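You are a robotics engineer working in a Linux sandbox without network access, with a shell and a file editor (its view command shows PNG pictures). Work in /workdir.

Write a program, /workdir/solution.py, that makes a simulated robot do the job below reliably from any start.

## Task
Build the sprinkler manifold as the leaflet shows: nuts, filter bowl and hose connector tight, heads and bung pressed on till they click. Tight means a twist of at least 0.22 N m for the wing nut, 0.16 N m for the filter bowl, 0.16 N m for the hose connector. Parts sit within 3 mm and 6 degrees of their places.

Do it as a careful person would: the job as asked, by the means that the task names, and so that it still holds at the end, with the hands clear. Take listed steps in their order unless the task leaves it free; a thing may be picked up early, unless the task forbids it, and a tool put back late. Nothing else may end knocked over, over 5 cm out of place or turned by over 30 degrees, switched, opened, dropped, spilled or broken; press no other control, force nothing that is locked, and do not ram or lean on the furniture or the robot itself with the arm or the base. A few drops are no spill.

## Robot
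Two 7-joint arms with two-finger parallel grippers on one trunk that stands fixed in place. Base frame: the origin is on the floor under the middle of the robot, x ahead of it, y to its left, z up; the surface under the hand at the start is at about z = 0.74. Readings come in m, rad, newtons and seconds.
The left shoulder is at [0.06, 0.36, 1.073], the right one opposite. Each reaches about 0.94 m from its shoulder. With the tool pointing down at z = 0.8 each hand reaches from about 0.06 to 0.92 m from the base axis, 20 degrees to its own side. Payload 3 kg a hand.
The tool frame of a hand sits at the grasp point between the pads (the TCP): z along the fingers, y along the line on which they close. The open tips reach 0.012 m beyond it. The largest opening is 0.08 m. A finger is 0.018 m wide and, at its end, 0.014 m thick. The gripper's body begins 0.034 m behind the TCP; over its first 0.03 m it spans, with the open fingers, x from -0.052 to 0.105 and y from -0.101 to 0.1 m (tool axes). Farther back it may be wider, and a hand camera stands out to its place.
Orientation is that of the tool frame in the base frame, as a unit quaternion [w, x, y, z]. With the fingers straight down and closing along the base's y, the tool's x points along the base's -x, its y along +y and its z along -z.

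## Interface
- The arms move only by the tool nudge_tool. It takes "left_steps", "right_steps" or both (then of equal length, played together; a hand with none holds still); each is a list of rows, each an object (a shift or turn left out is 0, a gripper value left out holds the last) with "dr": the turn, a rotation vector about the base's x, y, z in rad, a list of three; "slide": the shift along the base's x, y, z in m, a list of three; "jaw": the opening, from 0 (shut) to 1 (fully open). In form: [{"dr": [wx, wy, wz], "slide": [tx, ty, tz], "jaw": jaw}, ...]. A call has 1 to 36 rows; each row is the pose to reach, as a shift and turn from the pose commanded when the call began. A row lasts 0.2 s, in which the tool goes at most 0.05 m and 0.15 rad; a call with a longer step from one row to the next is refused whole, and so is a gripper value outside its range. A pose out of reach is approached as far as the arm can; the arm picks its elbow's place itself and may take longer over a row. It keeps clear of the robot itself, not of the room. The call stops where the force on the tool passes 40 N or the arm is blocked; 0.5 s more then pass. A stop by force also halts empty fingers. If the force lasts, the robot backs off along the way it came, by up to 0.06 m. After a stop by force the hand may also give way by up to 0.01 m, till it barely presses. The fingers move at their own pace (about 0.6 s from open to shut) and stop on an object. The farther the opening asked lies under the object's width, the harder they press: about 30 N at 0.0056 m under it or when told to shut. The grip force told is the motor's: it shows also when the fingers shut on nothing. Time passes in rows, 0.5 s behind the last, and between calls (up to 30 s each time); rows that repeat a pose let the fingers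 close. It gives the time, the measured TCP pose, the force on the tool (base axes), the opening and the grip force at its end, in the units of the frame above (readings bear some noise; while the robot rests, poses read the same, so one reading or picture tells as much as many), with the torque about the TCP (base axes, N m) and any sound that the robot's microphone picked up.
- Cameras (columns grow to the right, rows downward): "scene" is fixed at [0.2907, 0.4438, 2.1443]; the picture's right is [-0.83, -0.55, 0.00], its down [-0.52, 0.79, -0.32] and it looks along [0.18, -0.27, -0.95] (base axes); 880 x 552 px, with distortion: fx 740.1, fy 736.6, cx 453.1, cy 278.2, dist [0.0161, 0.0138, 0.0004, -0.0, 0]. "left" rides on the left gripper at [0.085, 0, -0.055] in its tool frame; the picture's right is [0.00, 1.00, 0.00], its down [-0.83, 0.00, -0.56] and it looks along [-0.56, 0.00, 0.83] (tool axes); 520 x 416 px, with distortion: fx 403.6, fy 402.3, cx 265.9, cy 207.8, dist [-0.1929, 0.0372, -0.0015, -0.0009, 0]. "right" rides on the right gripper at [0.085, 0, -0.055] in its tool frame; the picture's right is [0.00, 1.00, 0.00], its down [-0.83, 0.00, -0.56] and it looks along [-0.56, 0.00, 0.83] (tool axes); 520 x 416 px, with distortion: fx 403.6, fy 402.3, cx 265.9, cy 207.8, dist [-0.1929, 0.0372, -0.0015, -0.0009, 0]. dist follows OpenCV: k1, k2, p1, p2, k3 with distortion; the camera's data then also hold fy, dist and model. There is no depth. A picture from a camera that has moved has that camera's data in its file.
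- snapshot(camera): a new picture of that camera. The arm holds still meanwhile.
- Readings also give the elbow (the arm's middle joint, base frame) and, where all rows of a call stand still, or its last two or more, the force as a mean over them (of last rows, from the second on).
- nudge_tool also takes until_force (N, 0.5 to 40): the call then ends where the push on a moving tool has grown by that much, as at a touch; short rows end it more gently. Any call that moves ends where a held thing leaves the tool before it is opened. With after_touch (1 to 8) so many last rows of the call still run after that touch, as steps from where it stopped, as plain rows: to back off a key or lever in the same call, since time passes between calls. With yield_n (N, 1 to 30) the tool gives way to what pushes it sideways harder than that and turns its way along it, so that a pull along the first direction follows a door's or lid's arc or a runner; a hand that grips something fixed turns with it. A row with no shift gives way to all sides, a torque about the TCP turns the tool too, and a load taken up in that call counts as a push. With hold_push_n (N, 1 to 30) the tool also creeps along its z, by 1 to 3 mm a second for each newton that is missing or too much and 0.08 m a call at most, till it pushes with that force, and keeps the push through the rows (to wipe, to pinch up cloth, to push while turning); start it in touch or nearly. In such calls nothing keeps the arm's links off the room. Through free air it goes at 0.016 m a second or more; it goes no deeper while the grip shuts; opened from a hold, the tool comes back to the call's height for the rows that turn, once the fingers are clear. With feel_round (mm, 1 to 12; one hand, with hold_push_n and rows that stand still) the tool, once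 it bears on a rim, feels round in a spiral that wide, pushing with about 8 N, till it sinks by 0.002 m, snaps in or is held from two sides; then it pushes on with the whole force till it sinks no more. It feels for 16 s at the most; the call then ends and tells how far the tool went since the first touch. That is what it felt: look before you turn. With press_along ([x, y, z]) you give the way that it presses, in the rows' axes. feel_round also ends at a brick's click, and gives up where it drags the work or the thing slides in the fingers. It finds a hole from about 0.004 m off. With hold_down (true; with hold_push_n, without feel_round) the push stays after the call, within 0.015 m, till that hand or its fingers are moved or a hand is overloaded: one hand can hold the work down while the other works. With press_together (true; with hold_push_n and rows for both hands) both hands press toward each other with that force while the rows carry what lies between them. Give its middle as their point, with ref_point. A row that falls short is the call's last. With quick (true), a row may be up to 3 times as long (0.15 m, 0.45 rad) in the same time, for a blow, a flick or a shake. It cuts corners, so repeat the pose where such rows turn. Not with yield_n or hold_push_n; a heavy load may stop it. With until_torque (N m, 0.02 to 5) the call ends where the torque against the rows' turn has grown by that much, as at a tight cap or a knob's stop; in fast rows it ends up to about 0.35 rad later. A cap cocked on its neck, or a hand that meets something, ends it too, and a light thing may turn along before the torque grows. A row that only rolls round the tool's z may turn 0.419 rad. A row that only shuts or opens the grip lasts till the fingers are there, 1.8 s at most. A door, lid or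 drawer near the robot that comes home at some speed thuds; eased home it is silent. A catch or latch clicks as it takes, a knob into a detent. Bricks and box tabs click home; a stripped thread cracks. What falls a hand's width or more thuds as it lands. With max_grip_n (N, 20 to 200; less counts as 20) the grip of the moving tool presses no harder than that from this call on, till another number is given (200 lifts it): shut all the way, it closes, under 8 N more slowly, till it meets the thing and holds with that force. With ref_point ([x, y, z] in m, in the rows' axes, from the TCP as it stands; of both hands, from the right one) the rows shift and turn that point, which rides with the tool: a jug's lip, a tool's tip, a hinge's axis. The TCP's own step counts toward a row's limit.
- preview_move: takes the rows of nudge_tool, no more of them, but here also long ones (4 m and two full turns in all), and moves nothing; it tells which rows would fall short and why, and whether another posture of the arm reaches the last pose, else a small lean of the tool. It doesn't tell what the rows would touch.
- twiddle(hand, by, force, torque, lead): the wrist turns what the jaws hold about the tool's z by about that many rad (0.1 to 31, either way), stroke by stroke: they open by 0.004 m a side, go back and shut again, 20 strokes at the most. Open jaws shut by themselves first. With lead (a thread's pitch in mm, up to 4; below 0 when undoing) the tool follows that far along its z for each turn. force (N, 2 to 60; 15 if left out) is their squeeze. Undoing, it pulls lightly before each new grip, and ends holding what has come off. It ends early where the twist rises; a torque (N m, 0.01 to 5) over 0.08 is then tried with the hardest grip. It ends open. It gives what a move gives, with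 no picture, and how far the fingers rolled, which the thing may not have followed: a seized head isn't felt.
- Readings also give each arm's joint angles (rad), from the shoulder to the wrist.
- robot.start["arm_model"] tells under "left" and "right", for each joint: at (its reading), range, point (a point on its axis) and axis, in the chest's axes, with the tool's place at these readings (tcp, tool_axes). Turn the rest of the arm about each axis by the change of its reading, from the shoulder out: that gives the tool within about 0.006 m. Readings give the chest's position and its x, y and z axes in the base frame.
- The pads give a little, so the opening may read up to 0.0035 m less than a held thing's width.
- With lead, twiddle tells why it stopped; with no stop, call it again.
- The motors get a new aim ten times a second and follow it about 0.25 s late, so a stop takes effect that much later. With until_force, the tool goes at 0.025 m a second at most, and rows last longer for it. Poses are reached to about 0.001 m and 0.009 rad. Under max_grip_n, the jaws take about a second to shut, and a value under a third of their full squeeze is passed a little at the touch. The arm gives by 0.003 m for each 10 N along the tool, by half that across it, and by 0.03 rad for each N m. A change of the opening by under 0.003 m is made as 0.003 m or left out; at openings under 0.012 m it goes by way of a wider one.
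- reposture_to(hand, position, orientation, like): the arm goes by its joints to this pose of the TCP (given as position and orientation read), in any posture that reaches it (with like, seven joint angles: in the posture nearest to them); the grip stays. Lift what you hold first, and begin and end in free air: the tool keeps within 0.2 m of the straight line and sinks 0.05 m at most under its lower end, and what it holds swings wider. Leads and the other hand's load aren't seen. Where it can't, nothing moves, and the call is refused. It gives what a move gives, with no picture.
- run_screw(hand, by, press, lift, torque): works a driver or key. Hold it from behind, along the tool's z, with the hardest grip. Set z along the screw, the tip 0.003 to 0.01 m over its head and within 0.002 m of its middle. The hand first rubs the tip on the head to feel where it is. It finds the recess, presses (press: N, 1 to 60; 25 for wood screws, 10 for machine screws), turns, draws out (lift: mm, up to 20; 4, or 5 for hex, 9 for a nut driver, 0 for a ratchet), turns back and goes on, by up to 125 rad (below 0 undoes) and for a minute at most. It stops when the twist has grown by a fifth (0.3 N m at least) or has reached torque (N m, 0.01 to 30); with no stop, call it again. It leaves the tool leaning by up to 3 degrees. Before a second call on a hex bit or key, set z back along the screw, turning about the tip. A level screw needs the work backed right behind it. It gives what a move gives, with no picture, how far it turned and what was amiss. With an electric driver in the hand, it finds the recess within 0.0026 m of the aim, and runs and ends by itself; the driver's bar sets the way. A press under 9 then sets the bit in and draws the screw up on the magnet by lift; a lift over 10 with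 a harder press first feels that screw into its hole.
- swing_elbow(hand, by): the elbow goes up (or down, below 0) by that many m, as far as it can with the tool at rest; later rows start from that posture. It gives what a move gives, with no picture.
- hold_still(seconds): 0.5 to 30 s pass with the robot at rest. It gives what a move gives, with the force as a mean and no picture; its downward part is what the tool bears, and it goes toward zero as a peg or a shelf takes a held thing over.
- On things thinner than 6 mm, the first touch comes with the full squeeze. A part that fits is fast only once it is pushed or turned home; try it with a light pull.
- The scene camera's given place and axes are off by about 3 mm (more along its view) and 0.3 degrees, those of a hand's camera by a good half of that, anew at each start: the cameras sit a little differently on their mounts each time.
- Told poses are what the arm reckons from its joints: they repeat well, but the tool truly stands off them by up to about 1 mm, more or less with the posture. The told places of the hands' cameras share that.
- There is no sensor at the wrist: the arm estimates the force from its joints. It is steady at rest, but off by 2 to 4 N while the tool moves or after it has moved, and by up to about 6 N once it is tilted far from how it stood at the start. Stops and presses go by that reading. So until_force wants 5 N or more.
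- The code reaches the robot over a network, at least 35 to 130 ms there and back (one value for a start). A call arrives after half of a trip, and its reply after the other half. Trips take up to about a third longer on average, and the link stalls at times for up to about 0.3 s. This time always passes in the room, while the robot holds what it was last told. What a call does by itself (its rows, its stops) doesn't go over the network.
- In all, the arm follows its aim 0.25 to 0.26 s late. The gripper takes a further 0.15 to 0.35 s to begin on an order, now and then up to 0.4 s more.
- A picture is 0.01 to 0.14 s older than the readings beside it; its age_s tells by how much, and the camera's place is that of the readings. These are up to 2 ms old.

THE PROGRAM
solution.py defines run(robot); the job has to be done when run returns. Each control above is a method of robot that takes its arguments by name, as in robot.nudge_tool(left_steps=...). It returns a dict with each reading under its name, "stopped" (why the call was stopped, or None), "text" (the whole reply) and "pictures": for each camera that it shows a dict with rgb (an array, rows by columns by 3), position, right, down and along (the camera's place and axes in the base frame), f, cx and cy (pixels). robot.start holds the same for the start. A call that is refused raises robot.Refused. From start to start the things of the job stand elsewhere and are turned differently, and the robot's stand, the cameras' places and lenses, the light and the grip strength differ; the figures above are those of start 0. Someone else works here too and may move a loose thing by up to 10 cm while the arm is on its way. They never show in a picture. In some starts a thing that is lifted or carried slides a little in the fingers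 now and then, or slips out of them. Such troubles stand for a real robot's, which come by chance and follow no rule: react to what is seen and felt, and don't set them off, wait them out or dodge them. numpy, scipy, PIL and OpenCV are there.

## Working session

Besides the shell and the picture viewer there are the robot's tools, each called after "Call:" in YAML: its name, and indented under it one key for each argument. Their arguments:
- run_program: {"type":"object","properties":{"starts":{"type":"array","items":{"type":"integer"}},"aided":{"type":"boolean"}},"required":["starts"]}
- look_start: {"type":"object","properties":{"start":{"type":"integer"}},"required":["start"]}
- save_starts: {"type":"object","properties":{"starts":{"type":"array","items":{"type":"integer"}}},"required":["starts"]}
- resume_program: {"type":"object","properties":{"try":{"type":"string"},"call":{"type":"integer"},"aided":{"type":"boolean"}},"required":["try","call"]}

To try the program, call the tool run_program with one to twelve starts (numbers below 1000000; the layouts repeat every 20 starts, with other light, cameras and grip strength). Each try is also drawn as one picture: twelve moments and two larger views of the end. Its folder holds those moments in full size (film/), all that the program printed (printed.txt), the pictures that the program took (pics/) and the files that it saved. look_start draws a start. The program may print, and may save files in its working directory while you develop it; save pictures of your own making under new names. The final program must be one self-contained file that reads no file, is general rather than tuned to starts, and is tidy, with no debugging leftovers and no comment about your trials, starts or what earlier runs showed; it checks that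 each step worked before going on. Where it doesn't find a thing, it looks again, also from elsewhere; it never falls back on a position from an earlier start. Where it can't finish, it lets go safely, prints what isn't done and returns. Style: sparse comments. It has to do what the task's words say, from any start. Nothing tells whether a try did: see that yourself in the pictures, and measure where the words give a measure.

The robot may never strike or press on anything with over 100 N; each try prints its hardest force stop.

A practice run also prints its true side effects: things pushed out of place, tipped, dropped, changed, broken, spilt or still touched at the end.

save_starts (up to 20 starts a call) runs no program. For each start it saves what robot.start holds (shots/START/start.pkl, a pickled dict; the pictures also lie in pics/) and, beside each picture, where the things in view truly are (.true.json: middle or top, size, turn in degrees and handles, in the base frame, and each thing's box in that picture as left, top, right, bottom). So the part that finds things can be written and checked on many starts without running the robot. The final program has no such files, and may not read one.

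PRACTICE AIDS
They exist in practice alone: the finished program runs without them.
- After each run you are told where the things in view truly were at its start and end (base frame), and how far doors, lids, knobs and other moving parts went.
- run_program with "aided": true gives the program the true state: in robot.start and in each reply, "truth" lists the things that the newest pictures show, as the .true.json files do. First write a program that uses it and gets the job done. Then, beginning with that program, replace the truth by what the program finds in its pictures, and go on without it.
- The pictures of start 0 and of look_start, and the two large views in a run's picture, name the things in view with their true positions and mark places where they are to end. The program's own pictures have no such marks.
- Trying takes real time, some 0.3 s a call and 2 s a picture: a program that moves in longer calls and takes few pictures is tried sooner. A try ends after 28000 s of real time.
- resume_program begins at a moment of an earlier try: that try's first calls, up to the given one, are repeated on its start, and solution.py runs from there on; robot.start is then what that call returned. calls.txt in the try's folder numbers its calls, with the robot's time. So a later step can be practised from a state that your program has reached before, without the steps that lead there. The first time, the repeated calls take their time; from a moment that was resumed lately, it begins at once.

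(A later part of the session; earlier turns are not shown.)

```bash
cd /workdir && cat src/h_plan.py
```

```text
# ---------------------------------------------------------------- planning

PITCHES = (0, 10, 20, 30, 33, 35, 38, 41, 45, 50, -10, -20, -30, -38, -42, -45, -48, -51, -55)
GOOD_ENOUGH = 1.6


@dataclass
class Grasp:
    arm: Arm
    stance: np.ndarray
    hold: Pose
    point: np.ndarray
    width: float
    merit: float
    shape: Shape = None
    score: float = 0.0

    @property
    def endwise(self):
        return abs(self.hold.axis[1]) > 0.5

    def pitches_for(self, tilt):
        """The tool's pitches at which the held part has a tilt."""
        if self.endwise:
            return [self.stance[4:] @ level(self.stance[3])[:2]] * bool(tilt > 45)
        upright = np.degrees(np.arctan2(-self.hold.axis[0], -self.hold.axis[2]))
        return [pitch for pitch in {wrap(upright + tilt), wrap(upright - tilt)} if -60.5 < pitch < 56]


@dataclass
class Move:
    grasp: Grasp
    place: np.ndarray
    merit: float
    final: bool = False

    @property
    def landing(self):
        return tool_pose(self.place) * self.grasp.hold


class Planner:
    """Chooses hands and stances for one part among the things that stand about."""

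    def __init__(self, bench, arms, part, absent=(), added=()):
        self.bench, self.arms, self.part = bench, arms, part
        self.things = bench.obstacles(part, *absent) + list(added)
        self.overall = overall_relief(self.things)
        self.reliefs, self.most_strain = {}, 1.0

    def relief(self, point):
        key = tuple(np.round(point[:2] / 0.06))
        if key not in self.reliefs:
            self.reliefs[key] = Relief(self.things, np.array(key) * 0.06, 0.22)
        return self.reliefs[key]

    def merits(self, arm, stances, opening):
        """Higher with more room, less lean and less strain; minus infinity where a stance will not do."""
        merits = np.full(len(stances), -np.inf)
        relief = self.relief(stances[0])
        left = np.flatnonzero(norm(stances[:, :3] - 0.2 * tool_axes(stances)[:, :, 2] - arm.shoulder) < 0.83)
        room = np.full(len(left), 8.0)
        for cloud, rise in ((finger_skin(opening), 0), (HAND.skin, 0.4)):
            if len(left):
                room = np.minimum(room, relief.room(placed(cloud, stances[left]), rise))
                left, room = left[room > 0], room[room > 0]
        if len(left):
            strain, wrist = arm.postures(stances[left])
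            clear = (self.overall.gaps(wrist, 32) > 0.06) & (self.overall.gaps(wrist, 64) > 0.035)
            askew = np.abs(stances[left, 3] - arm.bearing(stances[0, :3]))
            blind = relief.gaps(placed(np.linspace(0, CAMERA_AT, 15), stances[left]), 5) < 0
            merit = 5 - 5 / room - norm(stances[left, 4:]) / 25 - strain - askew / 250 - blind
            for snag in self.bench.snags:
                merit -= 2 * ((norm(stances[left, :3] - snag[:3]) < 0.06) & (norm(stances[left, 3:] - snag[3:]) < 12))
            merits[left] = np.where(clear & (strain < self.most_strain), merit, -np.inf)
        return merits

    def best(self, arm, groups, opening):
        """The best stance of each group, with its merit."""
        merits = np.split(self.merits(arm, np.vstack(groups), opening), np.cumsum([len(g) for g in groups])[:-1])
        return [(m.max(), group[m.argmax()]) for group, m in zip(groups, merits)]

    def grasps(self, pose):
        part = self.part.at(pose)
        lying = 1 < pose.tilt < 179
        height, width = part.side_grip if pose.tilt > 1 else part.grip
        point = part.handle([0, 0, height])
        if part.toppled:
            point = point - pose.R[2] * (pose(point)[2] - part.bottom - 4.2 * MM)
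        rise = min(9 * MM if pose.tilt > 1 else part.rise, pose(point)[2] - part.bottom - 1.4 * MM)
        ways = [(point, width, rise, 0, (0,) if part.rolled else PITCHES)]
        over_mat = pose(point)[2] - MAT_Z - 1.4 * MM
        if -0.5 * MM < over_mat < rise - MM:
            ways.append((point, width, over_mat, 0, (0, 10, -10)))
        if part.shape is NUT and pose.tilt < 1:
            ways.append((np.array([0, 0, 6 * MM]), 14.6 * MM, 4.4 * MM, 90, (0, 10, 20, -10, -20)))
        if part.shape is NUT and abs(pose.tilt - 90) < 5:
            ways += [(np.array([0, y, 9.5]) * MM, 19 * MM, (5.9 + y * pose.R[2, 1]) * MM, 90, (0, 10, -10))
                     for y in (-8.5, 8.5) if y * pose.R[2, 1] > -1]
        if lying and part.shape in (SCREEN, CONNECTOR, BUNG, HEAD):
            middle = np.array([0, 0, part.shape.height / 2])
            ways += [(middle, part.shape.height, min(9 * MM, pose(middle)[2] - floor - 1.6 * MM), 90, (0, 15, 30, -15, -30))
                     for floor in {round(part.bottom, 3), max(MAT_Z, round(part.bottom, 3))}]
        if part.shape is BOWL and pose.tilt > 1:
            ways += [(np.array([0, 0, z * MM]), width, (4 if lying else 9) * MM, 0, PITCHES) for z in (17, 54)]
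        found = []
        for arm in self.arms:
            for rank, (point, width, rise, across, pitches) in enumerate(ways):
                yaws = arm.yaws(pose(point), 15 if part.round and not lying else 180, (pose * part.handle).yaw + across)
                groups = [reaching(pose(point) + max(0, MM - rise) * UP, pad_point(pitch, max(rise, MM)), yaws, pitch)
                          for pitch in pitches]
                if lying or part.shape is PIPE:
                    groups = [s[None] for group in groups for s in group]
                found += [Grasp(arm, s, tool_pose(s).inverse() * pose, point, width, merit - 1.5 * bool(rank))
                          for merit, s in self.best(arm, groups, width + 9 * MM) if np.isfinite(merit)]
        return [grasp for grasp in found if clears_palm(grasp.hold(part.shape.skin))]

    def placing(self, grasps, contact, tilts, yaw, final=False):
        """The best move that brings a part's grip point to contact(grasp, pitch), or None."""
        moves = []
        for arm in self.arms:
            options = []
            for g, tilt in ((g, tilt) for g in grasps if g.arm is arm for tilt in tilts):
                for pitch in g.pitches_for(tilt):
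                    point = contact(g, pitch)
                    through = 0 if yaw is None else yaw - (tool_pose(stance(point, 0, pitch)) * g.hold).yaw
                    yaws = arm.yaws(point, 360 if yaw is not None else 15 if final else 30, through)
                    if len(yaws) and not (final and abs(pitch) > self.part.pitch):
                        options.append((g, (tilt ** 2 - tilts[0] ** 2) / (20 * tilts[-1] + 1), reaching(point, g.hold(g.point), yaws, pitch)))
            if options:
                best = self.best(arm, [option[2] for option in options], max(g.width for g, *_ in options) + 6 * MM)
                moves += [Move(g, s, merit + g.merit - cost, final)
                          for (g, cost, _), (merit, s) in zip(options, best) if np.isfinite(merit)]
        return max(moves, key=lambda move: move.merit, default=None)

    def mounting(self, grasps):
        goal = self.bench.goal(self.part)
        return self.placing(grasps, lambda g, _: goal(g.point), [0], goal.yaw if self.part.shape is PIPE else None, True)

    def setting_down(self, grasps, spot, tilt, yaw=None):
        def contact(g, pitch):
            up = (tool_axes(stance(spot, 0, pitch)) @ g.hold.R)[2]
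            return np.array([*spot[:2], MAT_Z - ((self.part.shape.corners - g.point) @ up).min()])

        raised = tilt == 0 and self.part.slack and (tool_pose(grasps[0].stance) * grasps[0].hold).tilt > 45
        move = self.placing(grasps, contact, np.array([0.3, 0.7, 1]) * self.part.slack if raised else [tilt], yaw)
        if move and self.relief(spot).gaps(move.landing(self.part.shape.skin) + 2 * MM * UP, 8) > 0:
            return move

    def spots(self, toward):
        """Free places on the mat, the handiest first."""
        frame = self.bench.frame
        spots = [(u, v, 0) for u in np.arange(-0.36, 0.37, 0.06) for v in (-0.125, -0.152, -0.175)]
        spots += [(side * u, v, 0) for side in (-1, 1) for u in (0.26, 0.36) for v in (-0.06, 0.02, 0.1)]
        spots = frame(spots)
        free = [self.overall.gaps(spots[:, None] + MM * UP, margin) > 0 for margin in (32, 64)]
        edge = frame.inverse()(spots)[:, 1] < -0.16
        cost = norm((spots - toward)[:, :2]) + 0.1 * ~free[1] + 0.1 * edge
        return spots[[k for k in np.argsort(cost) if free[0][k]]]

    def next_move(self, pose, may_shift=True):
        """Mounts the part if one grasp will do; otherwise sets it down so that it gets closer to that."""
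        part, grasps = self.part, self.grasps(pose)
        goal = self.bench.goal(part)
        best = self.mounting(grasps)
        if part.shape is PIPE:
            aims = [(0, goal.yaw)] * may_shift
        elif pose.tilt < 1:
            aims = [(0, None)] * may_shift
        elif pose.tilt < 179:
            aims = [(0, None)] + [(part.lying[0], self.bench.frame.yaw - 90 + by) for by in (0, 45, -45, 90, -90)] * may_shift
        else:
            aims = [(90, None)]
        spots = self.spots((pose.p + 2 * goal.p) * [1, 0.6, 1] / 3 - [0.1, 0, 0])
        for tilt, yaw in aims:
            if not grasps or (best and best.merit > GOOD_ENOUGH):
                break
            moves = []
            for spot in spots[:24 if yaw is None or tilt == 0 else 6]:
                moves += filter(None, [self.setting_down(grasps, spot, tilt, yaw)])
                if len(moves) > 2 and max(move.merit for move in moves) > GOOD_ENOUGH + 2:
                    break
            for move in sorted(moves, key=lambda move: -move.merit)[:3]:
                if not best or best.merit < min(move.merit, GOOD_ENOUGH):
                    following = self.next_move(settled(part.at(move.landing)).pose, bool(pose.tilt > 179))
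                    move.merit = min(move.merit, following.merit - 0.5) if following else -np.inf
                    if following and (not best or move.merit > best.merit):
                        best = move
        return best

    def clearings(self, away_from):
        """Moves that take the part out of the way, upright if it can be."""
        grasps = self.grasps(self.part.pose)
        spots = [spot for spot in self.spots(self.part.centre)
                 if norm((spot - away_from)[:, :2]).min() > 0.17 and norm(spot - self.part.centre) > 0.06]
        for tilt in dict.fromkeys((0, self.part.pose.tilt)) if grasps else ():
            for spot in spots[:16]:
                move = self.setting_down(grasps, spot, tilt)
                if move and move.merit > GOOD_ENOUGH - 1:
                    yield move

    def stroke(self, options, opening, wanted):
        """The best range of yaws for turning: options give the arm and a function from yaws to stances."""
        found = []
        for arm, stances in options:
            yaws = arm.yaws(stances(np.zeros(1))[0, :3], 5)
            merits = self.merits(arm, stances(yaws), opening)
            for first in np.flatnonzero(np.isfinite(merits)):
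                worst = np.minimum.accumulate(merits[first:])
                span = yaws[first:] - yaws[first]
                worth = np.where((span >= wanted[0]) & (span <= wanted[1]), worst + 1.5 * np.log(span + 1), -np.inf)
                found.append((worth.max(), arm, stances, yaws[first + worth.argmax()], yaws[first]))
        best = max(found, key=lambda entry: entry[0], default=(-np.inf,))
        return best[1:] if np.isfinite(best[0]) else None

    def gripping_stroke(self):
        part = self.part
        height, width, rise = (np.array([20, 31, 4.5]) * MM) if part.shape is CONNECTOR else (*part.grip, part.rise)
        contact = self.bench.goal(part)([0, 0, height])
        options = [(arm, partial(reaching, contact, pad_point(pitch, rise), pitch=pitch))
                   for arm in self.arms for pitch in (0, 10, 20, 30, 40, -10, -20, -30, -40)]
        stroke = self.stroke(options, width + 7 * MM, (25, 150))
        return stroke and (*stroke, width)

    def fork_stroke(self):
        """Turning a wing nut between the finger tips, which lean in under the pipe's ports."""
        contact = self.bench.goal(self.part)([0, 0, FORK_HEIGHT + 2 * MM])
        leans = (10, 19, 24) if self.part.seat[0] < 0 else (19, 24)

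        def stances(yaws, lean):
            s = stance(contact, yaws)
            s[..., 4:] = lean * level(self.bench.pipe.pose.yaw + 90)[:2]
            s[..., :3] -= tool_axes(s) @ [0, 0, 10 * MM]
            return s

        options = [(arm, partial(stances, lean=lean)) for arm in self.arms for lean in leans]
        return self.stroke(options, FORK_GAP, (210, 210))

    def pressing(self):
        top = self.bench.goal(self.part)([0, 0, self.part.shape.height])
        found = [(*self.best(arm, [reaching(top, pad_point(pitch, 0), arm.yaws(top, 15), pitch)], 0)[0], arm)
                 for arm in self.arms for pitch in (0, 12, 24, 36, -12, -24, -36)]
        merit, s, arm = max(found, key=lambda entry: entry[0])
        return (arm, s) if np.isfinite(merit) else None


def bulk(opening, *more):
    return thinned(np.vstack([HAND.skin, finger_skin(opening), *more]), 10 * MM)


def route(arm, goal, things, opening):
    """Stations to a goal: straight up, across just over what stands about, and straight down."""
    relief = overall_relief(things)
    cloud = np.vstack([bulk(arm.opening), bulk(opening), *(arm.hold(part.shape.skin) for part in arm.load)])
    clearance = 0.018 if arm.part else 0.035
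    start = arm.at
    middle = (start + goal) / 2 * [1, 1, 1, 1, 0, 0]
    hub = np.r_[arm.shoulder[:2] + 0.62 * level(arm.bearing(middle[:3]))[:2], middle[2:]]
    early, late = np.r_[start[:3], goal[3:]], np.r_[goal[:3], start[3:]]
    options = []
    for via in ([], [middle], [late], [early], [start * [1, 1, 1, 1, 0, 0], goal * [1, 1, 1, 1, 0, 0]], [hub]):
        path = np.vstack([start, between([start, *via, goal], 0.02 if arm.part else 0.035, 7.4)])
        need = path[:, 2] - relief.gaps(placed(cloud, path), 12) + clearance
        wrist = arm.postures(path)[1]
        need = np.maximum(need, path[:, 2] + np.maximum(0.07 - relief.gaps(wrist, 32), 0.045 - relief.gaps(wrist, 64)))
        need[[0, -1]] = np.maximum(need[[0, -1]], path[[0, -1], 2])
        steps = np.arange(len(path))
        path[:, 2] = (need - 0.02 * np.maximum(np.abs(steps[:, None] - steps) - 2, 0)).max(1)
        strain = np.minimum(arm.postures(path)[0], 3)
        options.append((np.maximum(strain - max(1, strain[0], strain[-1]), 0).sum(), path))
        if options[-1][0] == 0:
            break
    path = min(options, key=lambda option: option[0])[1]
    easing = [moved(goal, height * UP) for height in (0.032, 0.018, 0.008) if goal[2] + height < path[-1, 2]]
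    return [path[0], *path, path[-1], *easing, goal]


def viewpoint(arms, thing, things, yaws):
    """The arm and stance that show a thing best from about one of the yaws."""
    relief, cloud = overall_relief([thing, *things]), bulk(0.08)
    distances = (0.3, 0.36, 0.42) if thing.shape.radius > 0.05 else (0.19, 0.23, 0.28, 0.34, 0.42)
    distance, yaw, pitch = (a.ravel() for a in np.meshgrid(distances, yaws, (-12, 0, 12, 24, 36)))
    stances = stance(thing.centre, yaw, pitch)
    axes = tool_axes(stances)
    stances[:, :3] -= axes @ CAMERA_AT + distance[:, None] * (axes @ CAMERA_ALONG)
    cost = distance * 12 + np.abs(pitch + 6) / 25 + np.abs(yaw - yaws[0]) / 90
    cost[relief.gaps(placed(cloud, stances), 12) < 0.03] = np.inf
    sample = thing.pose(thinned(thing.shape.skin, thing.shape.radius / 2))
    near = [other for other in things if norm(other.centre - thing.centre) < 0.12 + other.shape.radius]
    options = []
    for arm in arms:
        strain, wrist = arm.postures(stances)
        total = np.where((strain < 1) & (relief.gaps(wrist, 64) > 0.06), cost + strain + 0.5 * arm.parked, np.inf)
        for k in np.argsort(total)[:25]:
            hidden = covered(sample, tool_pose(stances[k])(CAMERA_AT), near, -MM).mean()
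            options.append((total[k] + 5 * hidden, arm, stances[k]))
    total, arm, s = min(options, key=lambda option: option[0])
    return (arm, s) if np.isfinite(total) else None
```

```bash
cd /workdir && head -c 29000 src/i_job.py
```

```text
# ---------------------------------------------------------------- the job

class Job:
    def __init__(self, robot):
        self.robot, self.bench = robot, Bench()
        self.arms = [Arm(robot, side) for side in ("left", "right")]
        self.stale = self.troubled = False

    def planner(self, part, *absent):
        return Planner(self.bench, self.arms, part, absent)

    # ---- moving and looking

    def travel(self, arm, goal, opening=None):
        for other in self.arms:
            if other is not arm:
                self.park(other)
        self.cross(arm, goal, opening)

    def cross(self, arm, goal, opening=None):
        if arm.contorted:
            self.untwist(arm)
        self.follow(arm, goal, opening)

    def follow(self, arm, goal, opening=None):
        things = self.bench.obstacles(*arm.load)
        stations = route(arm, goal, things, arm.opening if opening is None else opening)
        if opening is not None and stations[0][2] > arm.at[2] + 0.005 and arm.at[2] < MAT_Z + 0.2:
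            arm.move(stations[0])
        arm.move(*stations, jaw=opening, step=0.03 if arm.part else 0.045)

    def untwist(self, arm):
        """Takes an arm up into free air and brings its elbow back on top."""
        aloft = stance([0.62, 0.3 * arm.sign, 1.12], 0)
        note("  untwist", arm.side, arm.joints)  #DEV
        try:
            self.follow(arm, aloft)
        except Trouble:
            if arm.stopped != FELL_SHORT or arm.at[2] < aloft[2] - 0.08:
                raise
        arm.reposture(aloft)

    def park(self, arm):
        if not arm.parked:
            self.cross(arm, stance([0.6, 0.6 * arm.sign, 1.1], 0))
            arm.parked = True

    def look(self, arm):
        picture = self.robot.snapshot(camera=arm.side)["pictures"][arm.side]
        shot = Shot(picture, arm.mount, fingers(arm.pose, arm.opening))
        self.keep(arm, picture)  #DEV
        return self.bench.see(arm.side, shot)

    def look_down(self, arm, point, distance, yaw):
        for pitch in (-10, 0, 10, 20, 30):
            s = stance(point, yaw, pitch)
            s[:3] -= tool_axes(s) @ (CAMERA_AT + distance * CAMERA_ALONG)
            if arm.postures(s[None])[0][0] < 1:
                break
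        if self.bench.slab.pose:
            self.travel(arm, s, 0.08)
        else:
            arm.move(s)
        return self.look(arm)

    def look_at(self, thing, side):
        yaws = self.bench.frame.yaw + 90 + side * np.array([35, 15, 60, 85])
        view = viewpoint(self.arms, thing, self.bench.obstacles(thing), yaws)
        if not view:
            raise Trouble(f"no view of the {thing.name}")
        self.travel(*view, 0.08)
        return self.look(view[0])

    def overview(self, arm, places=((0.17, -0.04), (0.4, -0.03))):
        frame = self.bench.frame
        return [self.look_down(arm, frame([-arm.sign * u, v, 0]), 0.44, frame.yaw + 90) for u, v in places]

    def begin(self):
        bench = self.bench
        bench.slab.pose = bench.pipe.pose = None
        for distance, spread in ((0.55, 0.2), (0.62, 0.12), (0.5, 0.3)):
            shots = [self.look_down(arm, [0.68, spread * arm.sign, MAT_Z], distance, -12 * arm.sign) for arm in self.arms]
            bench.find([bench.slab], shots)
            if bench.slab.pose:
                bench.frame = bench.slab.pose
                bench.find([bench.pipe], [bench.see(arm.side, shot) for arm, shot in zip(self.arms, shots)])
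                if bench.pipe.pose:
                    break
        else:
            raise Trouble("the slab and the pipe were not found")
        shots = []
        for arm in self.arms[::-1]:
            self.calibrate(arm)
            shots += self.overview(arm)
        self.survey(shots)

    def calibrate(self, arm):
        bench = self.bench
        middle = bench.frame([-0.03 * arm.sign, -0.14, 0.175])
        middle[:2] -= unit(middle - arm.shoulder)[:2] * max(0, norm((middle - arm.shoulder)[:2]) - 0.76)
        for _ in range(3):
            shots = []
            for yaw in (-70, 70, 0):
                self.travel(arm, stance(middle, yaw * arm.sign))
                shots.append(self.look(arm))
            for thing in (bench.slab, bench.pipe):
                thing.pose = refit(thing, shots, bench.things(thing), 4, 1.5, (14, 6, 3))[0].pose
            mount, score = calibrate(shots, [bench.pipe, bench.slab], [], Pose())
            note(" calib", arm.side, mount.p * 1000, score)  #DEV
            if score > 0.52:
                arm.mount, bench.frame = mount, bench.slab.pose
                return
            bench.pipe.pose = None
            self.search([bench.pipe])
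        raise Trouble(f"the {arm.side} camera could not be checked")

    def survey(self, shots=None):
        """Looks the whole mat over and finds anew what is not where it was."""
        bench = self.bench
        shots = shots or [shot for arm in sorted(self.arms, key=lambda arm: arm.parked) for shot in self.overview(arm)]
        bench.shift(bench.lead.pose, bench.refind(bench.lead, shots))
        if bench.block.pose:
            bench.block.pose = bench.refind(bench.block, shots)
        bench.find([bench.block], shots)
        for part in bench.astray(shots):
            part.pose = None
        bench.find(bench.loose(), shots)
        self.stale = False
        note(" survey: missing", [p.name for p in bench.loose() if not p.pose], "weak", [(p.name, round(float(p.score), 2)) for p in bench.loose() if p.pose and getattr(p, "score", 1) < 0.62])  #DEV

    def search(self, wanted):
        for places in (((0.17, -0.04), (0.4, -0.03)), ((0.02, -0.1), (0.25, -0.15)), ((0.05, 0.05), (0.3, 0.12), (0.52, 0))):
            shots = [shot for arm in sorted(self.arms, key=lambda arm: arm.parked) for shot in self.overview(arm, places)]
            self.survey(shots)
            if all(thing.pose for thing in wanted):
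                return
        raise Trouble(f"the {wanted[0].name} was not found")

    def inspect(self, part):
        """Makes sure from close by where a loose part is and how it lies."""
        bench = self.bench
        if not part.pose:
            self.search([part])
        shots = [self.look_at(part, side) for side in (1, -1)]
        guesses = bench.guesses(part, shots, part.centre)
        if part.shape is NUT and not any(score > 0.52 for score, _ in guesses):
            guesses = bench.guesses(part, shots, part.centre, "dim")
        note(" inspect", part.name, [(round(float(s), 2), round(g.pose.tilt), round(g.pose.yaw), (bench.frame.inverse()(g.centre) * 1000).round().tolist()) for s, g in guesses[:2]])  #DEV
        guesses = [guess for score, guess in guesses if score > max(0.52, guesses[0][0] - 0.1)]
        unmoved, edges = refit(part, shots, bench.things(part))
        if not guesses: note("  unmoved", edges)  #DEV
        if not guesses and edges < 0.58:
            part.pose = None
            raise Trouble(f"the {part.name} is not where it was")
        part.pose = min(guesses, key=lambda guess: norm(guess.centre - part.centre), default=unmoved).pose
        if part.shape is BOWL and 1 < part.pose.tilt < 179:
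            part.pose = right_way_round(part, shots, bench.things(part)).pose
        if bench.astray(shots) or bench.strangers(shots, part.centre):
            self.survey()
            if not part.pose:
                raise Trouble(f"the {part.name} was moved")

    def track(self, shot, load=()):
        """Follows the slab, and the pipe on it, which may have shifted a little."""
        bench, lead = self.bench, self.bench.lead
        others = [*bench.things(lead, *load), *load]
        if shot.shows(lead, others)[1] < 0.15:
            return
        flat = lead.at(Pose([*lead.pose.p[:2], MAT_Z + SLAB_TOP * MM * (lead is bench.pipe)], lead.pose.R))
        for slide, reach in ((1.5, (10, 4, 3)), (6, (40, 12, 4, 3))):
            twists = np.vstack([freedom((slide, slide, 0), (0, 0, slide / 3)), freedom((0, 0, 0.5 * (lead is bench.pipe)))])
            pose, score = fit(flat, [shot], twists, others, reach)
            if score > 0.4:
                break
        if score < 0.35:
            self.stale = True
            raise Trouble(f"the {lead.name} is not where it was")
        if norm(pose.p - lead.pose.p) > MM or score < 0.5: note("  track", score, (pose.p - lead.pose.p) * 1000, pose.yaw - lead.pose.yaw)  #DEV
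        bench.shift(lead.pose, pose)

    # ---- picking and placing

    def pick(self, part, move):
        grasp, arm, bench = move.grasp, move.grasp.arm, self.bench
        note(" move", part.name, arm.side, *["%d/%d" % (s[3], round(s[4:] @ level(s[3])[:2])) for s in (grasp.stance, move.place)], move.merit, move.final, round(move.landing.tilt))  #DEV
        self.travel(arm, moved(grasp.stance, (0.04 + part.shape.height * (part.pose.tilt < 1) - grasp.point[2] * (part.pose.tilt < 1)) * UP), grasp.width + 9 * MM)
        shot = self.look(arm)
        others = bench.things(part)
        seen, score = refit(part, [shot], others, 1, 2, (12, 4, 3), 0.6)
        note("  hover", score, shot.shows(seen, others), (seen.centre - part.centre) * 1000)  #DEV
        if score < (0.3 if shot.shows(seen, others)[0] > 0.15 else 0.6) or norm(seen.centre - part.centre) > 0.006:
            raise Trouble(f"the {part.name} is not where it was")
        s = moved(grasp.stance, seen.pose(grasp.point) - part.pose(grasp.point))
        s = reaching(seen.pose(grasp.point), tool_pose(s).inverse()(seen.pose(grasp.point)),
                     s[3] + wrap(seen.pose.yaw - part.pose.yaw), s[4:] @ level(s[3])[:2])
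        part.pose = seen.pose
        arm.move(np.r_[s[:2], arm.at[2], s[3:]])
        if arm.move(s, step=0.005, until_force=11) and arm.at[2] > s[2] + 0.002:
            raise Trouble(f"the hand met something over the {part.name}")
        if part.toppled:
            arm.rise(-0.006, step=0.001, until_force=6)
        arm.touching = True
        soft = part.shape is GROMMET
        arm.jaws(0, max_grip_n=21 if soft or part.shape is SCREEN else 45)
        if not -0.0045 - 0.012 * soft < arm.opening - grasp.width < 0.003:
            raise Trouble(f"the {part.name} is not in the grip ({arm.opening / MM:.1f} mm)")
        hold = arm.pose.inverse() * part.pose
        hold = hold.shifted([0, -hold(grasp.point)[1], 0])
        grasp.shape = part.shape.squeezed(hold.R[1], arm.opening / grasp.width) if soft else part.shape
        held, grasp.score = refit(part.at(arm.pose * hold, grasp.shape), [self.look(arm)], others, 0.5, 0.3, (6, 3, 3), 0.3)
        part.pose = held.pose
        arm.part, arm.hold, arm.grasp, arm.touching = part, arm.pose.inverse() * part.pose, grasp, False
        note("  picked", grasp.score, arm.opening * 1000, (arm.hold.p - grasp.hold.p) * 1000)  #DEV

    def check_hold(self, arm, shot, pushed=False):
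        """Sees whether the held part has slid or swung in the fingers."""
        part, = arm.load
        others = self.bench.things(part)
        swing = hinged(freedom(spin=(0.2, 3 if pushed else 0.4, 0.2), axes=arm.pose.R), part, arm.grasp.point)
        firm = np.vstack([freedom((0.4, 0.4, 0.3), axes=arm.pose.R), swing])
        loose = np.vstack([freedom((3, 0, 3), (0, 5, 0), arm.pose.R), freedom((0, 0.4, 0), axes=arm.pose.R)])
        steady = fit(part, [shot], firm, others, (3, 3, 3))
        slid = fit(part, [shot], loose, others, (20, 8, 3, 3))
        pose, score = slid if steady[1] < min(slid[1] - 0.08, arm.grasp.score - 0.1) else steady
        arm.grasp.score = max(arm.grasp.score, score)
        note("  hold", steady[1], (steady[0].p - part.pose.p) @ arm.pose.R * 1000, slid[1], (slid[0].p - part.pose.p) @ arm.pose.R * 1000, np.degrees(rotvec(slid[0].R @ part.pose.R.T) @ arm.pose.R)[1], shot.shows(part.at(pose), others))  #DEV
        if score < 0.35 or shot.shows(part.at(pose), others)[0] < 0.12:
            raise Trouble(f"the {part.name} does not sit right in the hand")
        arm.hold = arm.pose.inverse() * pose

    def set_down(self, arm, place):
        part = arm.part
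        self.travel(arm, moved(place, 0.014 * UP))
        touched = arm.move(moved(place, -0.008 * UP), step=0.0015, until_force=6)
        pose = arm.pose * arm.hold
        note("  set down", touched, (part.at(pose).bottom - MAT_Z) * 1000)  #DEV
        arm.let_go(arm.grasp.width + 7 * MM)
        part.pose = settled(part.at(pose)).pose
        arm.rise(0.04)

    def over_seat(self, arm, height):
        """The stance that holds the part upright, its foot at a height over its seat."""
        goal, held = self.bench.goal(arm.part), arm.pose * arm.hold
        right = np.cross(held.axis, UP) if held.tilt > 1.5 else np.zeros(3)
        if arm.part.shape is PIPE:
            right = right + np.radians(wrap(goal.yaw - held.yaw)) * UP
        R = turn(right) @ (arm.pose.R if right.any() else tool_axes(arm.at))
        point = [0, LUG_Y * MM, 0] if arm.part.shape is PIPE else np.zeros(3)
        return stance_of(Pose(goal(point) + height * UP - R @ arm.hold(point), R), arm.at[3])

    def sight(self, part, shot, load):
        """Looks closely at the stud or the riser that a part goes onto."""
        bench = self.bench
        if part.shape is NUT:
            off, score = bench.stud(part, shot, load)
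            note("  stud", score, off * 1000)  #DEV
            bench.slab.pose = bench.slab.pose.shifted(off * (score > 0.4))
        elif part.shape is HEAD:
            riser = bench.under(part)
            pose, score = fit(riser, [shot], leaning(riser), bench.things(riser, part) + load, (12, 4, 3))
            note("  riser", score, pose.axis * 57.3)  #DEV
            riser.pose = pose if score > 0.3 else riser.pose

    def aim(self, arm, height, pushed):
        """Looks from a little higher up and returns the stance that holds the part at a height over its seat."""
        for _ in range(4):
            shot = self.look(arm)
            self.check_hold(arm, shot, pushed)
            self.track(shot, arm.load)
            self.sight(arm.part, shot, arm.load)
            s = self.over_seat(arm, height)
            if norm((s - arm.at)[:2]) < 0.004 and norm((s - arm.at)[3:]) < 3:
                return s
            arm.move(moved(s, 0.008 * UP), step=0.004)
        raise Trouble(f"the {arm.part.name} does not line up")

    def push_in(self, arm, start):
        """Lowers the held part, pushing harder as long as it goes on in; returns whether it went in."""
        part = arm.part
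        rim = part.rim - part.seat[2]
        arm.snapped = False
        for force, least in PUSHES:
            arm.move(moved(start, -(rim + 0.01 + force * GIVE) * UP), step=0.001, until_force=force)
            sunk = self.bench.goal(part).p[2] + rim - (arm.pose * arm.hold).p[2]
            note("  push", force, "%.1f/%.0f" % (sunk * 1000, rim * 1000), (arm.pose.p - start[:3])[:2] * 1000)  #DEV
            if not part.push:
                return sunk > (4 if part.shape is NUT else 2.5) * MM or part.shape is BOWL
            buckled = part.is_riser and norm(arm.pose.p[:2] - start[:2]) > 4 * MM
            if buckled or (sunk < least * MM and not arm.snapped):
                return False
            if arm.snapped or force >= part.push or (sunk > rim - 0.5 * MM and not part.clicks):
                return True

    def insert(self, arm, place):
        part = arm.part
        rim = part.rim - part.seat[2]
        self.travel(arm, moved(place, (rim + 0.012) * UP))
        for offset in SEARCH:
            start = self.aim(arm, rim + 0.004, any(offset))
            start = moved(start, about_z(start[3]) @ np.r_[offset, 0] * MM)
            if any(offset): note("  offset", offset)  #DEV
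            arm.move(moved(start, 0.008 * UP), start, step=0.004)
            arm.touching, arm.at[:2] = True, arm.pose.p[:2]
            arm.move(start)
            if self.push_in(arm, start):
                break
            arm.move(moved(start, 0.008 * UP), step=0.004)
            arm.touching = False
        else:
            raise Trouble(f"the {part.name} does not go in")
        part.pose, part.mounted = arm.pose * arm.hold, True
        arm.let_go(arm.grasp.width + 6 * MM)
        arm.rise(0.035)
        part.clicked = arm.snapped
        return arm

    def choose(self, part):
        """Among parts that are alike, gives this one the place of the handiest."""
        kin = [other for other in self.bench.loose() if other.pose and other.shape is part.shape and other.colour == part.colour]
        if len(kin) > 1:
            moves = [self.planner(other).next_move(other.pose, False) for other in kin]
            kin = [kin[np.argmax([move.merit if move else -np.inf for move in moves])]]
        for other in kin:
            part.pose, other.pose = other.pose, part.pose

    def bring(self, part):
        """Takes a part to its seat, setting it down on the way where it has to be turned or handed over."""
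        self.choose(part)
        for _ in range(8):
            self.inspect(part)
            move = self.planned(part, partial(Planner.next_move, pose=part.pose))
            if move:
                self.pick(part, move)
                if move.final:
                    return self.insert(move.grasp.arm, move.place)
                self.set_down(move.grasp.arm, move.place)
        raise Trouble(f"the {part.name} could not be brought to its place")

    def make_room(self, part, plan, *absent):
        """Moves aside a loose part that stands in the way of a plan, if there is one."""
        places = np.array([part.centre, self.bench.goal(part).p])
        others = [other for other in self.bench.loose() if other.pose and other is not part]
        others.sort(key=lambda other: norm(other.centre - places).min() + 0.05 * (other.pose.tilt > 1))

        def helpful(other, group):
            for move in islice(self.planner(other).clearings(places), 6):
                if plan(Planner(self.bench, self.arms, part, (*group, *absent), [settled(other.at(move.landing))])):
                    return move

        enough = []
        for group in (group for count in (1, 2, 3) for group in combinations(others[:5], count)):
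            if not any(fewer < set(group) for fewer in enough) and plan(self.planner(part, *group, *absent)):
                enough.append(set(group))
                for other in (other for other in group if helpful(other, group)):
                    self.inspect(other)
                    move = helpful(other, group)
                    if move:
                        self.pick(other, move)
                        self.set_down(move.grasp.arm, move.place)
                        return True
        return False

    def planned(self, part, plan, *absent):
        """What a plan gives; None if something had first to be moved out of its way."""
        planner = self.planner(part, *absent)
        found = plan(planner)
        if found or self.make_room(part, plan, *absent):
            return found
        note("  strained")  #DEV
        planner.most_strain = 1.25
        found = plan(planner)
        if not found:
            raise Trouble(f"there is no room to handle the {part.name}")
        return found

    def with_room(self, part, plan, *absent):
        for _ in range(4):
            found = self.planned(part, plan, *absent)
            if found:
                return found
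        raise Trouble(f"there is no room to fasten the {part.name}")

    # ---- fastening

    def seated(self, part, shot):
        """The pose in which a shot shows a part on its seat, if it does."""
        bench = self.bench
        if part is not bench.pipe:
            self.track(shot)
        if part.shape is HEAD:
            bench.under(part).pose = bench.goal(bench.under(part))
        goal, others = bench.goal(part), bench.things(part)
        yaws = part.pose.yaw + np.arange(0, 180, 20) if part.shape is NUT else [goal.yaw]
        play, spin = {PIPE: (1, 0.5), NUT: (0.3, 6), HEAD: (0.5, 0)}.get(part.shape, (0.3, 0))
        twists = np.vstack([freedom((0, 0, 2), (0, 0, spin)), leaning(part.at(goal)), freedom((play, play, 0))])
        fits = [fit(part.at(Pose(goal.p + lift * MM * UP, about_z(yaw))), [shot], twists, others, (9, 3, 3))
                for lift in (0, 3, 6, 10) for yaw in yaws]
        pose, score = max(fits, key=lambda pair: pair[1])
        coloured = shot.shows(part.at(pose), others)[0] > 0.15 or (part.shape is NUT and score > 0.55)
        note("  seen", score, shot.shows(part.at(pose), others)[0], (pose.p - goal.p) * 1000, pose.yaw, pose.tilt)  #DEV
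        if score > 0.4 and coloured and (part is not bench.pipe or bench.on_studs(shot)):
            return pose

    def height_of(self, part, arm=None):
        """Looks how far a mounted part stands over its seat: from where an arm is, then from either side."""
        pose = arm and self.seated(part, self.look(arm))
        if not pose:
            back = arm and (arm, arm.at, arm.opening)
            pose = self.seated(part, self.look_at(part, 1)) or self.seated(part, self.look_at(part, -1))
            if not pose:
                part.pose, part.mounted, self.stale = None, False, True
                raise Trouble(f"the {part.name} is not in its place")
            if back:
                self.travel(*back)
        above = pose.p[2] - self.bench.goal(part).p[2]
        part.pose = pose.shifted(-above * UP * (above < 1.8 * MM))
        return above

    def press(self, part):
        """Presses a part home with the finger tips, no harder than it takes."""
        arm, s = self.with_room(part, Planner.pressing)
        off = part.pose([0, 0, part.shape.height]) - self.bench.goal(part)([0, 0, part.shape.height])
        s[:2] += off[:2]
        self.travel(arm, moved(s, (max(0, off[2]) + 0.004) * UP), 0)
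        arm.touching, arm.snapped = True, False
        home = s[2] + (-1 if part.shape is GROMMET else 0.7) * MM
        for force, _ in PUSHES[1 + part.clicks:]:
            arm.move(moved(s, -(0.004 + force * GIVE) * UP), step=0.001, until_force=force)
            note("  pressed", force, (arm.pose.p[2] - s[2]) * 1000)  #DEV
            if arm.snapped or (arm.pose.p[2] < home and not part.clicks):
                break
        else:
            arm.bear_down(30)
            note("  pressed", 30, (arm.pose.p[2] - s[2]) * 1000, arm.force, arm.reply["text"][:300])  #DEV
        arm.touching = False
        arm.rise(0.035)
        part.clicked |= arm.snapped
        arm.jaws(0.04)
        return arm

    def screw(self, part):
        arm, stances, first, last, width = self.with_room(part, Planner.gripping_stroke)
        opening = width + 7 * MM
        note(" screw", arm.side, stances.keywords, first, last)  #DEV
        self.travel(arm, moved(stances(first), 0.04 * UP), opening)
        self.track(self.look(arm))
        shift = self.bench.goal(part).p - tool_pose(stances(first))(stances.args[1])
        shift[2] = 0
        if arm.move(moved(stances(first), shift), step=0.005, until_force=11):
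            raise Trouble(f"the hand met something at the {part.name}")
        turned = stops = 0
        while stops < 2 and turned < 6 * 360:
            arm.touching = True
            arm.jaws(0, max_grip_n=32)
            if abs(arm.opening - width) > 0.004:
                raise Trouble(f"the {part.name} is not in the grip")
            yaws = np.linspace(first, last, int((first - last) / (3 if stops else 6)) + 2)[1:]
            stopped = arm.move(*moved(stances(yaws), shift), until_torque=0.4)
            stops = stops + 1 if stopped and (not stops or first - arm.at[3] < 35) else int(stopped)
            turned += first - arm.at[3]
            if stopped or turned > 700: note("  turned", turned, stopped, arm.torque[2], arm.force, arm.opening * 1000)  #DEV
            arm.let_go(opening)
            if stops < 2:
                arm.move(*moved(stances(np.linspace(arm.at[3], first, int((first - arm.at[3]) / 7) + 2)), shift))
        arm.rise(0.04)
        if stops < 2:
            raise Trouble(f"the {part.name} does not come tight")
        return arm

    def spin(self, part):
        """Runs a wing nut down between the finger tips, half a turn at a time."""
        arm, stances, first, last = self.with_room(part, Planner.fork_stroke, self.bench.slab, self.bench.pipe)
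        note(" spin", arm.side, stances.keywords, first, last)  #DEV
        middle = (first + last) / 2
        self.travel(arm, moved(stances(middle), 0.035 * UP), 0.04)
        above = self.height_of(part, arm)
        shift = self.bench.goal(part).p - tool_pose(stances(middle))([0, 0, 10 * MM])
        shift[2] = 0
        arm.jaws(FORK_GAP)
        wings, stops, tight_at = part.pose.yaw + 90, 0, None
        for _ in range(30):
            yaw = first - (first - wings) % 180
            yaw += 180 * (yaw < last + 40)
            s = moved(stances(yaw), shift)
            arm.move(moved(np.r_[s[:3], arm.at[3], s[4:]], (above + 0.013) * UP))
            arm.roll(yaw)
            arm.move(moved(s, (above + 0.002) * UP), step=0.004, until_force=7) or arm.move(moved(s, -0.004 * UP), step=0.001, until_force=6)
            touch = arm.pose.p[2] - s[2]
            if touch > above + 0.004:
                arm.rise(0.025)
                arm.jaws(0.04)
                raise Trouble(f"the fingers did not find the {part.name}'s wings")
            arm.touching, above = True, touch
            s[2] += touch + 0.3 * MM
            while stops < 2 and arm.at[3] > last + 1:
                stopped = arm.move(np.r_[s[:3], last, s[4:]], angle=3 if stops else 7.4, until_torque=0.4)
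                note("  fork", yaw, touch * 1000, arm.at[3], stopped, arm.torque @ arm.pose.axis, arm.force)  #DEV
                stops = stops + 1 if stopped and (not stops or abs(wrap(arm.at[3] - tight_at, 180)) < 20) else int(stopped)
                tight_at = arm.at[3]
                arm.move(np.r_[s[:3], arm.at[3] + (24 if stopped else 17), s[4:]])
                if not stopped:
                    break
            wings = arm.at[3]
            arm.touching = False
            if stops == 2:
                arm.rise(0.035)
                arm.jaws(0.04)
                return arm
        arm.rise(0.035)
        raise Trouble(f"the {part.name} does not come tight")

    def fasten(self, part, arm):
        if part.shape is NUT:
            arm = self.spin(part)
        elif part.shape in (BOWL, CONNECTOR):
            self.height_of(part, arm)
            arm = self.screw(part)
        elif part.push:
            for slack in (0.8, 1.2, 1.5) if part.shape is GROMMET else (1.4, 1.4):
                above = self.height_of(part, arm)
                if part.clicked if part.clicks else above < slack * MM:
                    return
                arm = self.press(part)
        if self.height_of(part, arm) > 1.8 * MM and not part.clicked:
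            raise Trouble(f"the {part.name} is not right down")

    # ---- mishaps

    def put_aside(self, arm):
        arm.touching = False
        arm.rise(0.03)
        grasp, planner = replace(arm.grasp, hold=arm.hold), self.planner(arm.part)
        for tilt in (0, arm.part.pose.tilt):
            moves = [planner.setting_down([grasp], spot, tilt) for spot in planner.spots(arm.pose.p)[:24]]
            if any(moves):
                return self.set_down(arm, max(filter(None, moves), key=lambda move: move.merit).place)
        return self.set_down(arm, arm.grasp.stance)

    def recover(self):
        """Frees the hands; a part that has slipped out over its seat may have fallen into it."""
        for arm in self.arms:
            part = arm.part
            if part and SLIPPED not in arm.stopped and arm.opening > 0.008:
                self.put_aside(arm)
            elif part:
                goal = self.bench.goal(part)
                part.mounted = bool(norm(((arm.pose * arm.hold).p - goal.p)[:2]) < 0.008)
                part.pose, self.stale = goal if part.mounted else None, not part.mounted
            if arm.part or arm.touching:
                arm.let_go(max(arm.opening, arm.grasp.width if arm.part else 0) + 0.008)
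            if arm.at[2] < MAT_Z + 0.22 and arm.stopped != FELL_SHORT:
                arm.rise(0.03)

    def attempt(self, step, tries):
        """Repeats a step till it works, with the hands freed in between."""
        for _ in range(tries):
            try:
                if self.troubled:
                    self.troubled = False
                    self.recover()
                step()
                return True
            except (Trouble, self.robot.Refused) as trouble:
                print(trouble)
                note("!!", trouble, "call", self.robot.n)  #DEV
                self.troubled = True
                self.bench.snags += [arm.at for arm in self.arms if not arm.parked]
        return False

    def mount(self, part):
        if self.stale:
            self.survey()
        if part.mounted:
            self.height_of(part)
        self.fasten(part, None if part.m
```

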